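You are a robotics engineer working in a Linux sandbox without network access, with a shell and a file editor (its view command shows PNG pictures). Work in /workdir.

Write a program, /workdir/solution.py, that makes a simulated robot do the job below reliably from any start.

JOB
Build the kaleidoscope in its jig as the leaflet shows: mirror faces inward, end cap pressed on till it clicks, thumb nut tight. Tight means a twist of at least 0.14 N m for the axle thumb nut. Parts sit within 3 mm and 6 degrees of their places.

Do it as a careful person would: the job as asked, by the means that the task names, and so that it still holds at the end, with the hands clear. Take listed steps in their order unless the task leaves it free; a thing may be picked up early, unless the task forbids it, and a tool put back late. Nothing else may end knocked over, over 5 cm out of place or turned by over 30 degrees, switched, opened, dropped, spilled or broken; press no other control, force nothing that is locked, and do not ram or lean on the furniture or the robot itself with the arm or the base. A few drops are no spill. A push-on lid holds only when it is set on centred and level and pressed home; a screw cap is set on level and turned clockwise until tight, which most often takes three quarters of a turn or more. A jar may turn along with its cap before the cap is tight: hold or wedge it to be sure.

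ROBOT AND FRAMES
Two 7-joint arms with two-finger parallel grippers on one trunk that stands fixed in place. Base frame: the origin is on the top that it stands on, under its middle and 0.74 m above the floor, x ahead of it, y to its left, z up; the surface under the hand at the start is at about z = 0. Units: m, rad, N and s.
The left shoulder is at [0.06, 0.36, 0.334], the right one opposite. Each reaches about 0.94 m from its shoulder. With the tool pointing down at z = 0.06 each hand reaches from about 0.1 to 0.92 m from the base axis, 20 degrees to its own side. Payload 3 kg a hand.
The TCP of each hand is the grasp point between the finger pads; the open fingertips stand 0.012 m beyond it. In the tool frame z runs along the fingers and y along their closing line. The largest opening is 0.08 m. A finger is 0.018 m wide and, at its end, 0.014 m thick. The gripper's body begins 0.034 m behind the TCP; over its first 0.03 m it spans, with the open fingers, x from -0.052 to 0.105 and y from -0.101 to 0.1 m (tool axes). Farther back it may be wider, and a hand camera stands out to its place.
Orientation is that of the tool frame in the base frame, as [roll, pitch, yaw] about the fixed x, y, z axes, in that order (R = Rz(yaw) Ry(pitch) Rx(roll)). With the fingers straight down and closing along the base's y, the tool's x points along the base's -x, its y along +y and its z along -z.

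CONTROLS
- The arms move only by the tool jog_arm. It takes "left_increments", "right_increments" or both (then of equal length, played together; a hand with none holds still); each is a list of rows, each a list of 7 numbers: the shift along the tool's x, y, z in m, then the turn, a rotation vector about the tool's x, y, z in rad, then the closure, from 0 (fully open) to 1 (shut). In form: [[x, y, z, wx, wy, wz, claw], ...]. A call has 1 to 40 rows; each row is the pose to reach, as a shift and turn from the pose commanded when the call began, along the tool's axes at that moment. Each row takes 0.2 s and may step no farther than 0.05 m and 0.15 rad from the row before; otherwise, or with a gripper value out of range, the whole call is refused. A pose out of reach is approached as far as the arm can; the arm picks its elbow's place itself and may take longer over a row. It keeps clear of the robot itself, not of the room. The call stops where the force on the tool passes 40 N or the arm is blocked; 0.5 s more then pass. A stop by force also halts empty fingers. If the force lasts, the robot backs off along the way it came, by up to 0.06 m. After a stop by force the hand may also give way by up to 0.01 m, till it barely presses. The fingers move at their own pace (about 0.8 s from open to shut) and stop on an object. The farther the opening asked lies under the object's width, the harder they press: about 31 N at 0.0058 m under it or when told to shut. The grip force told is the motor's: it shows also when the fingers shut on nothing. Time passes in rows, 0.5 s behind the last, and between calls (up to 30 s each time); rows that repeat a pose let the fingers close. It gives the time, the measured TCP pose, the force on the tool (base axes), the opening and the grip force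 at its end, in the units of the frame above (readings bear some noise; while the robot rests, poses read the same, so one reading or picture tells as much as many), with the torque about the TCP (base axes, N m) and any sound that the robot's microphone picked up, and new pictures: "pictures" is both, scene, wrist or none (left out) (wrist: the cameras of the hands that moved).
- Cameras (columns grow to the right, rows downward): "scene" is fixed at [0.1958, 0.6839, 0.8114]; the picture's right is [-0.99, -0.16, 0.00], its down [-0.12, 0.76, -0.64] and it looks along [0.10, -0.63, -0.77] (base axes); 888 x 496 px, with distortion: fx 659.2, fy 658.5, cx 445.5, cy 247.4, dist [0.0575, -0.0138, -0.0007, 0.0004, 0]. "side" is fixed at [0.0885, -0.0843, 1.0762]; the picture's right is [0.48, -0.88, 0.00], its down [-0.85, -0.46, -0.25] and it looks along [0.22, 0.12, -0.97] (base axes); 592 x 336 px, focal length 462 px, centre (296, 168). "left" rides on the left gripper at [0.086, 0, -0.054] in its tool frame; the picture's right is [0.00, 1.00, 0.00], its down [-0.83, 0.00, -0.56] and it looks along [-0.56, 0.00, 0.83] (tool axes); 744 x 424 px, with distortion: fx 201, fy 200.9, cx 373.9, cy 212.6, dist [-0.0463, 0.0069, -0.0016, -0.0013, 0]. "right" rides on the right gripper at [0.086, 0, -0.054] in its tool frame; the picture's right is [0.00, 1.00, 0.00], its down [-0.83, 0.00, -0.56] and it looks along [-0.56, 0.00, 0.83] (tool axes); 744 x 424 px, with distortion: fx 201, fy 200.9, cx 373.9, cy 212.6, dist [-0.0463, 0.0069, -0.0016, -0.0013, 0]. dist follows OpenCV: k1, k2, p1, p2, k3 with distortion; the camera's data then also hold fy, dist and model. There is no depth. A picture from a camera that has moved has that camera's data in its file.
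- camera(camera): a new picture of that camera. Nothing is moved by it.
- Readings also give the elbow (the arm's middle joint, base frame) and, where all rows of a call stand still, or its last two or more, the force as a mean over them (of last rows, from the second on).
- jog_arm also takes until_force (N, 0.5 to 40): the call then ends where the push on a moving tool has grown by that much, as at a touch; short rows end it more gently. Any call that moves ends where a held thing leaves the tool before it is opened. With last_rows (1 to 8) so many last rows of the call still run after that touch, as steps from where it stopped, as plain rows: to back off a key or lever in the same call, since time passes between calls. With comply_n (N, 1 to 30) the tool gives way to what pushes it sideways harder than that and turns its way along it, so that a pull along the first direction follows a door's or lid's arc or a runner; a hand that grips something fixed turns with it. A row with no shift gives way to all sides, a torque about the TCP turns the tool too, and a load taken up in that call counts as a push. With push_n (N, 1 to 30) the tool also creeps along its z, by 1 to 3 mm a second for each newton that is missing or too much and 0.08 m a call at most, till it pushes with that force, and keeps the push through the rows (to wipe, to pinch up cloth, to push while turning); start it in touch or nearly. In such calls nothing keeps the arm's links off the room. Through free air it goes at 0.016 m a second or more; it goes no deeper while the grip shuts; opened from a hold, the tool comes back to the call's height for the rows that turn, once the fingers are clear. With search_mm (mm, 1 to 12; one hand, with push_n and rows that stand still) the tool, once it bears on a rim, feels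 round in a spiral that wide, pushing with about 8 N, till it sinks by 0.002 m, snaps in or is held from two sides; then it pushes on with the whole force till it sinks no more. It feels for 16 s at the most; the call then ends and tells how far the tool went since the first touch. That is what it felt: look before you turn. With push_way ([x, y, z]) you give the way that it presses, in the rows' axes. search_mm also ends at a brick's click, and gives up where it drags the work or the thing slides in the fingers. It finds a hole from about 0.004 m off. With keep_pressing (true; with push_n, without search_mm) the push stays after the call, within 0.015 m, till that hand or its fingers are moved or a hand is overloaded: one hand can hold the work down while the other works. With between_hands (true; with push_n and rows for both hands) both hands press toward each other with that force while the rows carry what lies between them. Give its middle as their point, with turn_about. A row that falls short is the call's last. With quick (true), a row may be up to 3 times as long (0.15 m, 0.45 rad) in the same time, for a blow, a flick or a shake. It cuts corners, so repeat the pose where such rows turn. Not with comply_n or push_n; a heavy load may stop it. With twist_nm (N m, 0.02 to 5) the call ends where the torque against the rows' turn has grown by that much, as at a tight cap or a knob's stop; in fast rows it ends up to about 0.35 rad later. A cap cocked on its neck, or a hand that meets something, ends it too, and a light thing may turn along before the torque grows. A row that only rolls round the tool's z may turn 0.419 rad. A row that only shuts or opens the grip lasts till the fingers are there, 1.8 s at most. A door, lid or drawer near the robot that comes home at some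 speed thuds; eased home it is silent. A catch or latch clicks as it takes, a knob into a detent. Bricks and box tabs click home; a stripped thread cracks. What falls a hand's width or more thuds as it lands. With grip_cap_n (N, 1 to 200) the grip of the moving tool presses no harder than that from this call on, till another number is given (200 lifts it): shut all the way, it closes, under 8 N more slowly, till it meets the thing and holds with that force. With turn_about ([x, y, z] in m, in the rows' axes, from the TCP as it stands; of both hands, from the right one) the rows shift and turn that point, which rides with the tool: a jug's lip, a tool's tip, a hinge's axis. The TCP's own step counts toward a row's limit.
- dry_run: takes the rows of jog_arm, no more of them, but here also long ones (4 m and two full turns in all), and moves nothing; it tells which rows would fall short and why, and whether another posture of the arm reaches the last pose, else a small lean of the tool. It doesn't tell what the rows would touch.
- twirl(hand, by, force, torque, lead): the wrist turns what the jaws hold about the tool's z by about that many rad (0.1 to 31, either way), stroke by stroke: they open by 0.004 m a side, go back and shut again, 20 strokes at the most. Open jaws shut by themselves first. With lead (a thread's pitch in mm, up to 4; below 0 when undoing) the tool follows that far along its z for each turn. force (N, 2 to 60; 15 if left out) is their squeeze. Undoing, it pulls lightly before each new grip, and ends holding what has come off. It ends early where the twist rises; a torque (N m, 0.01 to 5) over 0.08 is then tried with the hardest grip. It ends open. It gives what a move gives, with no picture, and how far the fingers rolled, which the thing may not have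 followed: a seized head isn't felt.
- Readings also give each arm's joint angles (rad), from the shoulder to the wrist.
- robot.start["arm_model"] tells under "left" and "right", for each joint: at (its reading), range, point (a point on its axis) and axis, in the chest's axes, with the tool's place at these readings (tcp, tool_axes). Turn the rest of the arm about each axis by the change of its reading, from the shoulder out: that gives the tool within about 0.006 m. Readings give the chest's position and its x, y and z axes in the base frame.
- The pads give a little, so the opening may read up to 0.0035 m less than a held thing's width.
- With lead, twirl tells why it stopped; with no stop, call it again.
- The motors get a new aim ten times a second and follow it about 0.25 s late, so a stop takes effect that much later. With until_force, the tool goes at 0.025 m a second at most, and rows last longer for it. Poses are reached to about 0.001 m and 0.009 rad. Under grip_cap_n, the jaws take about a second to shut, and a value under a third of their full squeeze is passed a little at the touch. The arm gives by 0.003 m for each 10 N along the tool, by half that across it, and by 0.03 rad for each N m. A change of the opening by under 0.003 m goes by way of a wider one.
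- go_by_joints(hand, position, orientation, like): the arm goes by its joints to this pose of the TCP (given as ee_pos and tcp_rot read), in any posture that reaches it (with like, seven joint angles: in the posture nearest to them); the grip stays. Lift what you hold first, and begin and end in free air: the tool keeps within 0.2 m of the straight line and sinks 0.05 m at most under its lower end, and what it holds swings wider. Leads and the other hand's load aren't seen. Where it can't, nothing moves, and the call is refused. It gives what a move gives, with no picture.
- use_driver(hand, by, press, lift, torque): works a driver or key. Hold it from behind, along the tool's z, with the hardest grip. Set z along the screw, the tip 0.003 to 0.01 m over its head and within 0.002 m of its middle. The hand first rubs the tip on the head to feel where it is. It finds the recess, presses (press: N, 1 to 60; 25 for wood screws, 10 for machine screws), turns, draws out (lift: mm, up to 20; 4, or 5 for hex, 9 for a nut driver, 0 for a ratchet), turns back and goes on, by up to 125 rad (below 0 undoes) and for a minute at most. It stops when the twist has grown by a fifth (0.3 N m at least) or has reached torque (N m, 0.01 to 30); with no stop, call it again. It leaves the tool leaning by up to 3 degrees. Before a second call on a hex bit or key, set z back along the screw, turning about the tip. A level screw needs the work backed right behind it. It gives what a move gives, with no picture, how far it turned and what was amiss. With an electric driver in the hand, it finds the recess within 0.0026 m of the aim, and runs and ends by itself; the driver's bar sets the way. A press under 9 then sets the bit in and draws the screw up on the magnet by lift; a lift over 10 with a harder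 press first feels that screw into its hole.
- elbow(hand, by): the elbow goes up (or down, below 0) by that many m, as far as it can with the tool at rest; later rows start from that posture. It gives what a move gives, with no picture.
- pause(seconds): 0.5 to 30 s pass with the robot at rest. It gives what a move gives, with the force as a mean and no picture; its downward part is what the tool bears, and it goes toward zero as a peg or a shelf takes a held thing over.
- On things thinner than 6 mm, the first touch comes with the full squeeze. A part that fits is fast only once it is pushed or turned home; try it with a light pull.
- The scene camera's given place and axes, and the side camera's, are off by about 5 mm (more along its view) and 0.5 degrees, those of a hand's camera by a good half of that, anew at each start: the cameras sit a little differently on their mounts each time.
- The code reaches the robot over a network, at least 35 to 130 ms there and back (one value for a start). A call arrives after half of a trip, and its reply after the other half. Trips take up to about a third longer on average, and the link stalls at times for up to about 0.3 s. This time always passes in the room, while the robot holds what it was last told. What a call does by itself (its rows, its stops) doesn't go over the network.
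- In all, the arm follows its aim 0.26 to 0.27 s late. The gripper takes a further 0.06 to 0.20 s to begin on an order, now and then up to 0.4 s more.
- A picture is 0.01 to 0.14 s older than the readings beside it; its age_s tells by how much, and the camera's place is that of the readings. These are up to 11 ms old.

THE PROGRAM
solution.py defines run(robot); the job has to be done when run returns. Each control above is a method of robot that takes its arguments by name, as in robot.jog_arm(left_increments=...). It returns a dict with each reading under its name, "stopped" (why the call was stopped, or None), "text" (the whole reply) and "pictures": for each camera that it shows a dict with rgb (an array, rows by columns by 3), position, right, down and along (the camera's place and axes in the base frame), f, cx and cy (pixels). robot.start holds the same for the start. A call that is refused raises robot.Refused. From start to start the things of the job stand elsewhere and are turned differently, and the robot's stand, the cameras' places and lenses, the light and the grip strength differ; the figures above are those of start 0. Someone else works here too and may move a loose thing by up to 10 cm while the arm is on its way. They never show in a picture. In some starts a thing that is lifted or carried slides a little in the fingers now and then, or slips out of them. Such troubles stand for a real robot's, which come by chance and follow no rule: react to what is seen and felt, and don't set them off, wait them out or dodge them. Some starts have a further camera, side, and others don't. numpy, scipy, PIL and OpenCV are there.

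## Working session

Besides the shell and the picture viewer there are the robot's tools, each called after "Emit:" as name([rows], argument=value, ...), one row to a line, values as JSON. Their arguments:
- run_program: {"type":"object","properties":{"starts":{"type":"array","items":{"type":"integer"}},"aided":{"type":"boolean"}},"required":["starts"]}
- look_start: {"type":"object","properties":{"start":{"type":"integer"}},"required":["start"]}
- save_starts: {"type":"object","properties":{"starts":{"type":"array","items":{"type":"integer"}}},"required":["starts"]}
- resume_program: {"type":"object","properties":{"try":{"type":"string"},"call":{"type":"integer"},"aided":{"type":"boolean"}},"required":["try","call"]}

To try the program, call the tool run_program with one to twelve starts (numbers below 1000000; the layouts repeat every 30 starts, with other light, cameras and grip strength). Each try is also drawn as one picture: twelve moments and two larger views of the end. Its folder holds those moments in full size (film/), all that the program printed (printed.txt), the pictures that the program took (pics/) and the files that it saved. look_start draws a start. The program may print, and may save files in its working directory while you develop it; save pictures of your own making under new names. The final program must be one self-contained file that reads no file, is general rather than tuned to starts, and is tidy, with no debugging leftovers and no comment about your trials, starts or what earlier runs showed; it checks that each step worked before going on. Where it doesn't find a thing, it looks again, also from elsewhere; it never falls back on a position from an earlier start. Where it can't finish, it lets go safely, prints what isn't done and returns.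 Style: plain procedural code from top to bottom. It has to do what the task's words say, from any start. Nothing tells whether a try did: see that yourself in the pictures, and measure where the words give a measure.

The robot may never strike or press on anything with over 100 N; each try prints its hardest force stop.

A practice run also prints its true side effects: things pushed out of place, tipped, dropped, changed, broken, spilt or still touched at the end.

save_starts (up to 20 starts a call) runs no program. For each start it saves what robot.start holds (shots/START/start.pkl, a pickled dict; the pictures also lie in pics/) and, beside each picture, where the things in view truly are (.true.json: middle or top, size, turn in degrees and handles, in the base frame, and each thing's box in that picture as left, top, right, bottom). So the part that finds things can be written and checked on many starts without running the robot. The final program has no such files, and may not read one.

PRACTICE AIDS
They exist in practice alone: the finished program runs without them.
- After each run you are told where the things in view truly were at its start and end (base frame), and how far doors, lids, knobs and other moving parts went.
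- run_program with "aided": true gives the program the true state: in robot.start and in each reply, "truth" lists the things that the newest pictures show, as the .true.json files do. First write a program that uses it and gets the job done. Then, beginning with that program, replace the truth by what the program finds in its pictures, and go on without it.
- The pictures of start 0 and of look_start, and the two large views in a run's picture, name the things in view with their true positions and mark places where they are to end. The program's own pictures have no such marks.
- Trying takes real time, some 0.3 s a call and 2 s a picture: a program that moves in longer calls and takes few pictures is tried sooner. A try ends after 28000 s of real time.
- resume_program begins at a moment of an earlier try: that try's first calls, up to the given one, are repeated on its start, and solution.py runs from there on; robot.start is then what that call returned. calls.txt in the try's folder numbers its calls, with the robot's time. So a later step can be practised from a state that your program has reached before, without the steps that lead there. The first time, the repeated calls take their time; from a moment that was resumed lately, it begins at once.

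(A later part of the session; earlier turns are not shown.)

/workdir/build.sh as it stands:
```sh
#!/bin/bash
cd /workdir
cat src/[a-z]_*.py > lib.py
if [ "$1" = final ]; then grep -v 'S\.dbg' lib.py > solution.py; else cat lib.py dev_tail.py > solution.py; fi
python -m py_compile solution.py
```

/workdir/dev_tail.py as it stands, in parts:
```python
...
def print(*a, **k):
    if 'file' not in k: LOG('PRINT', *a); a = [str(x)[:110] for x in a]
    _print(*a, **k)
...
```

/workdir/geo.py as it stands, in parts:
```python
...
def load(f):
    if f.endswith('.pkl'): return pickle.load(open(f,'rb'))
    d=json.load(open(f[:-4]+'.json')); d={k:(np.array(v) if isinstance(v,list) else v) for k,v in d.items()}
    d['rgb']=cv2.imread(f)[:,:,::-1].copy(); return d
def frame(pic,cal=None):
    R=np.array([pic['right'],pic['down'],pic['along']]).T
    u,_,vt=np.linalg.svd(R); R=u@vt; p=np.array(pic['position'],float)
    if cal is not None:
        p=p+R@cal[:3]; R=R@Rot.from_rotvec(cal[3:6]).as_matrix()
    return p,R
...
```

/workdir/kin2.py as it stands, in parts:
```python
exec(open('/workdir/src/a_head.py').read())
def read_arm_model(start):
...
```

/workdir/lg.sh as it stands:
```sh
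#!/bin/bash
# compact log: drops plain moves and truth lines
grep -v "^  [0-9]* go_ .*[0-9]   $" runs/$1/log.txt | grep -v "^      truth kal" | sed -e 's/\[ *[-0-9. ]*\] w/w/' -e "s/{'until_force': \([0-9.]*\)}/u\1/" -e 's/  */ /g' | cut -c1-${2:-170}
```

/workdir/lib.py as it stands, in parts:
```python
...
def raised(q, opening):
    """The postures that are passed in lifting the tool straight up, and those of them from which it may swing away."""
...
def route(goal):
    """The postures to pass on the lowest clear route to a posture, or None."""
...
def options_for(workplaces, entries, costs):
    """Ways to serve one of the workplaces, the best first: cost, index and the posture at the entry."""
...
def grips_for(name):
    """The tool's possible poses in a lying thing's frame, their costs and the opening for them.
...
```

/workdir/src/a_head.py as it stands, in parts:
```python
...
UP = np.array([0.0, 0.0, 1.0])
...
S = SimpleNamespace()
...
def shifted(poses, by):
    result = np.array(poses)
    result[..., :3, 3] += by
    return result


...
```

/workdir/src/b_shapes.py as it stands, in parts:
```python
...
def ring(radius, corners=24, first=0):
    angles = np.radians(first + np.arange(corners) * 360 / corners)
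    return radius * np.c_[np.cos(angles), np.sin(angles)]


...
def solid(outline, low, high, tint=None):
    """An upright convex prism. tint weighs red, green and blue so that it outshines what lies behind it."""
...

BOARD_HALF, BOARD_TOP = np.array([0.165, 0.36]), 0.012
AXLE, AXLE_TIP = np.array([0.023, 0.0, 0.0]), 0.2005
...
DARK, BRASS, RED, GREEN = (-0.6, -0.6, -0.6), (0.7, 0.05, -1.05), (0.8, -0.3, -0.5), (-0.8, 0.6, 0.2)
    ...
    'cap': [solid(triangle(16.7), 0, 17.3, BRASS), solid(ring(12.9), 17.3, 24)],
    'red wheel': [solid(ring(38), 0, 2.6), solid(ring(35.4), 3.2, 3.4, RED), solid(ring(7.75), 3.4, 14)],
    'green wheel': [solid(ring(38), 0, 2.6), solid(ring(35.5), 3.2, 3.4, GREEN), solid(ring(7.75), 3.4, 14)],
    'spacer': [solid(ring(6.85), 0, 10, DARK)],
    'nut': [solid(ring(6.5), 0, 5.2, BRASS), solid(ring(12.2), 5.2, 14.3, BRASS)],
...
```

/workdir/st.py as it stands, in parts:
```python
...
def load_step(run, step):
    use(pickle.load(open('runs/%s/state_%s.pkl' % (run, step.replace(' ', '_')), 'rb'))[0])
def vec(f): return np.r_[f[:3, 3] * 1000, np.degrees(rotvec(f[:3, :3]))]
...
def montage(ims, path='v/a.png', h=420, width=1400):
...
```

```bash
cd /workdir && python - <<'E'
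p='src/b_shapes.py'
import os
for f in ('src/a_head.py','src/b_shapes.py'):
    s=open(f).read()
    if "'red wheel': [solid" in s:
        s=s.replace("""    'red wheel': [solid(ring(38), 0, 2.6), solid(ring(35.4), 3.2, 3.4, RED), solid(ring(7.75), 3.4, 14)],
    'green wheel': [solid(ring(38), 0, 2.6), solid(ring(35.5), 3.2, 3.4, GREEN), solid(ring(7.75), 3.4, 14)],
""","""    'red wheel': wheel((0.4, -0.2, -0.8), None),
    'green wheel': wheel((-1, 0.25, 0.1), BRASS),
""")
        s=s.replace("""BOARD_HALF, BOARD_TOP =""","""def wheel(pane_tint, hub_tint):
    return [solid(ring(38), 0, 3.3), solid(ring(35.5), 4.1, 4.3, pane_tint), solid(ring(7.75), 4.3, 14.2, hub_tint), solid(ring(2.6), 14.2, 14.3, DARK)]


BOARD_HALF, BOARD_TOP =""")
        open(f,'w').write(s)
E
./build.sh; cat > q9.py <<'E'
from st import *
import time
load_step('032_start12','nut')
print(S.q,vec(S.tool),{k:vec(v.frame)[:3] for k,v in S.things.items()})
S.width=.037
t=time.time()
grips,costs,opening=grips_for('nut'); print('finite',np.isfinite(costs).sum(),np.sort(costs)[:20],time.time()-t)
works=S.things['nut'].frame@grips
o=options_for(works,shifted(works,.06*UP),costs); print(len(o),time.time()-t)
for c,i,q in o[:8]:
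    print('%.2f'%c,i//24,i%24*15,q,route(q) is not None,[ (len(a),b) for a,b in (raised(S.q,.037),raised(q,.037))],time.time()-t)
E
python q9.py; ./lg.sh 032_start12 150 | tail -12
```

```text
[ 0.5  -0.2   0.18  2.54  0.11  0.83  0.07] [ 392.9   -83.8   239.7    46.18 -170.92   -2.5 ] {'jig': array([369.8 , -80.07,   0.  ]), 'barrel': array([367.55, -79.36,   0.  ]), 'nut': array([ 213.81, -153.67,   12.  ]), 'mirror 1': array([380.79, -79.62, 137.  ]), 'mirror 2': array([364.53, -88.  , 137.  ]), 'mirror 3': array([363.39, -71.65, 137.  ]), 'cap': array([368.5 , -79.76, 122.  ]), 'red wheel': array([390.55, -79.32, 151.  ]), 'spacer': array([390.55, -79.32, 165.  ]), 'green wheel': array([390.55, -79.32, 175.  ])}
finite 189 [-0.1  -0.1  -0.1  -0.1  -0.1  -0.1  -0.09 -0.09 -0.09 -0.09 -0.09 -0.09 -0.09 -0.09 -0.09 -0.09 -0.09 -0.09 -0.08 -0.08] 1.668900728225708
27 2.0502328872680664
1.38 0 45 [-0.06  0.36  1.21  2.72  2.25 -0.44 -1.95] False [(5, [0, 1, 2, 3, 4]), (1, [0])] 3.4359686374664307
1.43 0 45 [ 0.37  0.23  0.68  2.64  2.72 -0.35 -2.49] False [(5, [0, 1, 2, 3, 4]), (1, [0])] 5.4886603355407715
1.43 0 30 [ 0.37  0.22  0.68  2.64  2.72 -0.35 -2.23] False [(5, [0, 1, 2, 3, 4]), (1, [0])] 7.75398850440979
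1.48 0 15 [ 0.39  0.22  0.66  2.64  2.74 -0.35 -1.99] False [(5, [0, 1, 2, 3, 4]), (1, [0])] 9.74386477470398
1.52 0 0 [ 0.4   0.22  0.65  2.64  2.75 -0.35 -1.74] False [(5, [0, 1, 2, 3, 4]), (1, [0])] 11.704560995101929
1.53 0 210 [ 0.41  0.22  0.63  2.64  2.76 -0.35  0.87] False [(5, [0, 1, 2, 3, 4]), (1, [0])] 13.665622234344482
1.53 0 330 [ 0.41  0.22  0.63  2.64  2.76 -0.35 -1.22] False [(5, [0, 1, 2, 3, 4]), (1, [0])] 15.73123550415039
1.53 0 270 [ 0.41  0.22  0.63  2.64  2.76 -0.35 -0.18] False [(5, [0, 1, 2, 3, 4]), (1, [0])] 17.923499822616577
> pick nut
 251 jog t649/1529 [392.9 -83.8 239.6] w37.5 F [0.0, 0.2, 0.3] -0.02 
PRINT nut: the arm cannot get there
> recover
 252 jog t680/1597 [392.9 -83.8 239.6] w37.5 F [0.5, -0.1, 0.6] 0.03 
> pick nut
 253 jog t683/1601 [392.9 -83.8 239.6] w37.5 F [-0.7, 0.6, 0.2] -0.02 
PRINT nut: the arm cannot get there
> recover
 254 jog t714/1684 [392.9 -83.8 239.6] w37.5 F [0.1, 0.6, 0.7] 0.01 
PRINT Not done: nut
END real 1684 cpu 336
```

```bash
cd /workdir && python - <<'E'
import pickle,numpy as np
np.set_printoptions(precision=3,suppress=True,linewidth=200)
st=pickle.load(open('shots/0/start.pkl','rb'))
for h in ('left','right'):
    m=st['arm_model'][h]
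    print(h)
    for k,v in m.items(): print(' ',k,np.array(v).tolist())
print([k for k in st])
E
```

```text
left
  at [-0.10681, -0.65869, -0.02827, 2.58501, -0.0185, 1.21527, -0.1227]
  range [[-2.86234, 2.86234], [-1.72788, 1.72788], [-2.86234, 2.86234], [0.10472, 3.03687], [-2.86234, 2.86234], [-0.57596, 3.12414], [-3.64774, 2.07694]]
  point [[0.06, 0.36, 0.0], [0.06, 0.36, 0.0], [-0.1323, 0.3394, 0.2499], [-0.0677, 0.3487, 0.3004], [0.3179, 0.3977, 0.244], [0.3179, 0.3977, 0.244], [0.4052, 0.4085, 0.137]]
  axis [[0.0, 0.0, -1.0], [-0.1066, 0.9943, 0.0], [0.6086, 0.0652, -0.7908], [-0.1288, 0.9915, -0.0173], [-0.9304, -0.1148, 0.3482], [-0.1224, 0.9925, 0.0], [0.0, 0.0, 1.0]]
  slides [False, False, False, False, False, False, False]
  tcp [0.4052, 0.4085, 0.037]
  tool_axes [[-1.0, 0.0, 0.0], [0.0, 1.0, 0.0], [0.0, 0.0, -1.0]]
right
  at [0.42743, 0.07575, 0.08378, 1.95477, -0.00698, 1.11143, 0.51417]
  range [[-2.86234, 2.86234], [-1.72788, 1.72788], [-2.86234, 2.86234], [0.10472, 3.03687], [-2.86234, 2.86234], [-0.57596, 3.12414], [-3.64774, 2.07694]]
  point [[0.06, -0.36, 0.0], [0.06, -0.36, 0.0], [0.0818, -0.3501, 0.3151], [0.1535, -0.3098, 0.3089], [0.4853, -0.123, 0.2126], [0.4853, -0.123, 0.2126], [0.5619, -0.0798, 0.1056]]
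  axis [[0.0, 0.0, 1.0], [-0.4146, 0.91, 0.0], [0.0689, 0.0314, 0.9971], [-0.4891, 0.8722, 0.0063], [0.7804, 0.4408, -0.4434], [-0.4918, 0.8707, 0.0], [0.0, 0.0, -1.0]]
  slides [False, False, False, False, False, False, False]
  tcp [0.5619, -0.0798, 0.0056]
  tool_axes [[-1.0, 0.0, 0.0], [0.0, 1.0, 0.0], [0.0, 0.0, -1.0]]
['stopped', 'text', 't', 'left_ee_pos', 'left_tcp_rot', 'left_ft_force', 'left_moment', 'left_grip_width', 'left_finger_force', 'left_joint angles', 'left_elbow', 'right_ee_pos', 'right_tcp_rot', 'right_ft_force', 'right_moment', 'right_grip_width', 'right_finger_force', 'right_joint angles', 'right_elbow', 'chest position', 'chest axes', 'pictures', 'arm_model']
```

```bash
cd /workdir && python - <<'E'
import cv2,numpy as np
a=cv2.imread('shots/15/pics/'+[f for f in __import__('os').listdir('shots/15/pics') if f.endswith('scene.png')][0])
import glob
print(glob.glob('runs/029_start15/p*.pkl'))
from st import *
ims=[cv2.resize(a,None,fx=1,fy=1)]
for n in (1,2):
    import pickle
    p=pickle.load(open('runs/029_start15/p%03d.pkl'%n,'rb')); im=p['rgb'] if p['rgb'].ndim==3 else cv2.imdecode(p['rgb'],1)
    ims.append(im[...,::-1].copy())
montage(ims,h=400,width=1420)
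E
```

```text
['runs/029_start15/p013.pkl', 'runs/029_start15/p010.pkl', 'runs/029_start15/p011.pkl', 'runs/029_start15/p017.pkl', 'runs/029_start15/p007.pkl', 'runs/029_start15/p002.pkl', 'runs/029_start15/p003.pkl', 'runs/029_start15/p006.pkl', 'runs/029_start15/p008.pkl', 'runs/029_start15/p014.pkl', 'runs/029_start15/p015.pkl', 'runs/029_start15/p004.pkl', 'runs/029_start15/p009.pkl', 'runs/029_start15/p016.pkl', 'runs/029_start15/p012.pkl', 'runs/029_start15/p001.pkl', 'runs/029_start15/p005.pkl']
```

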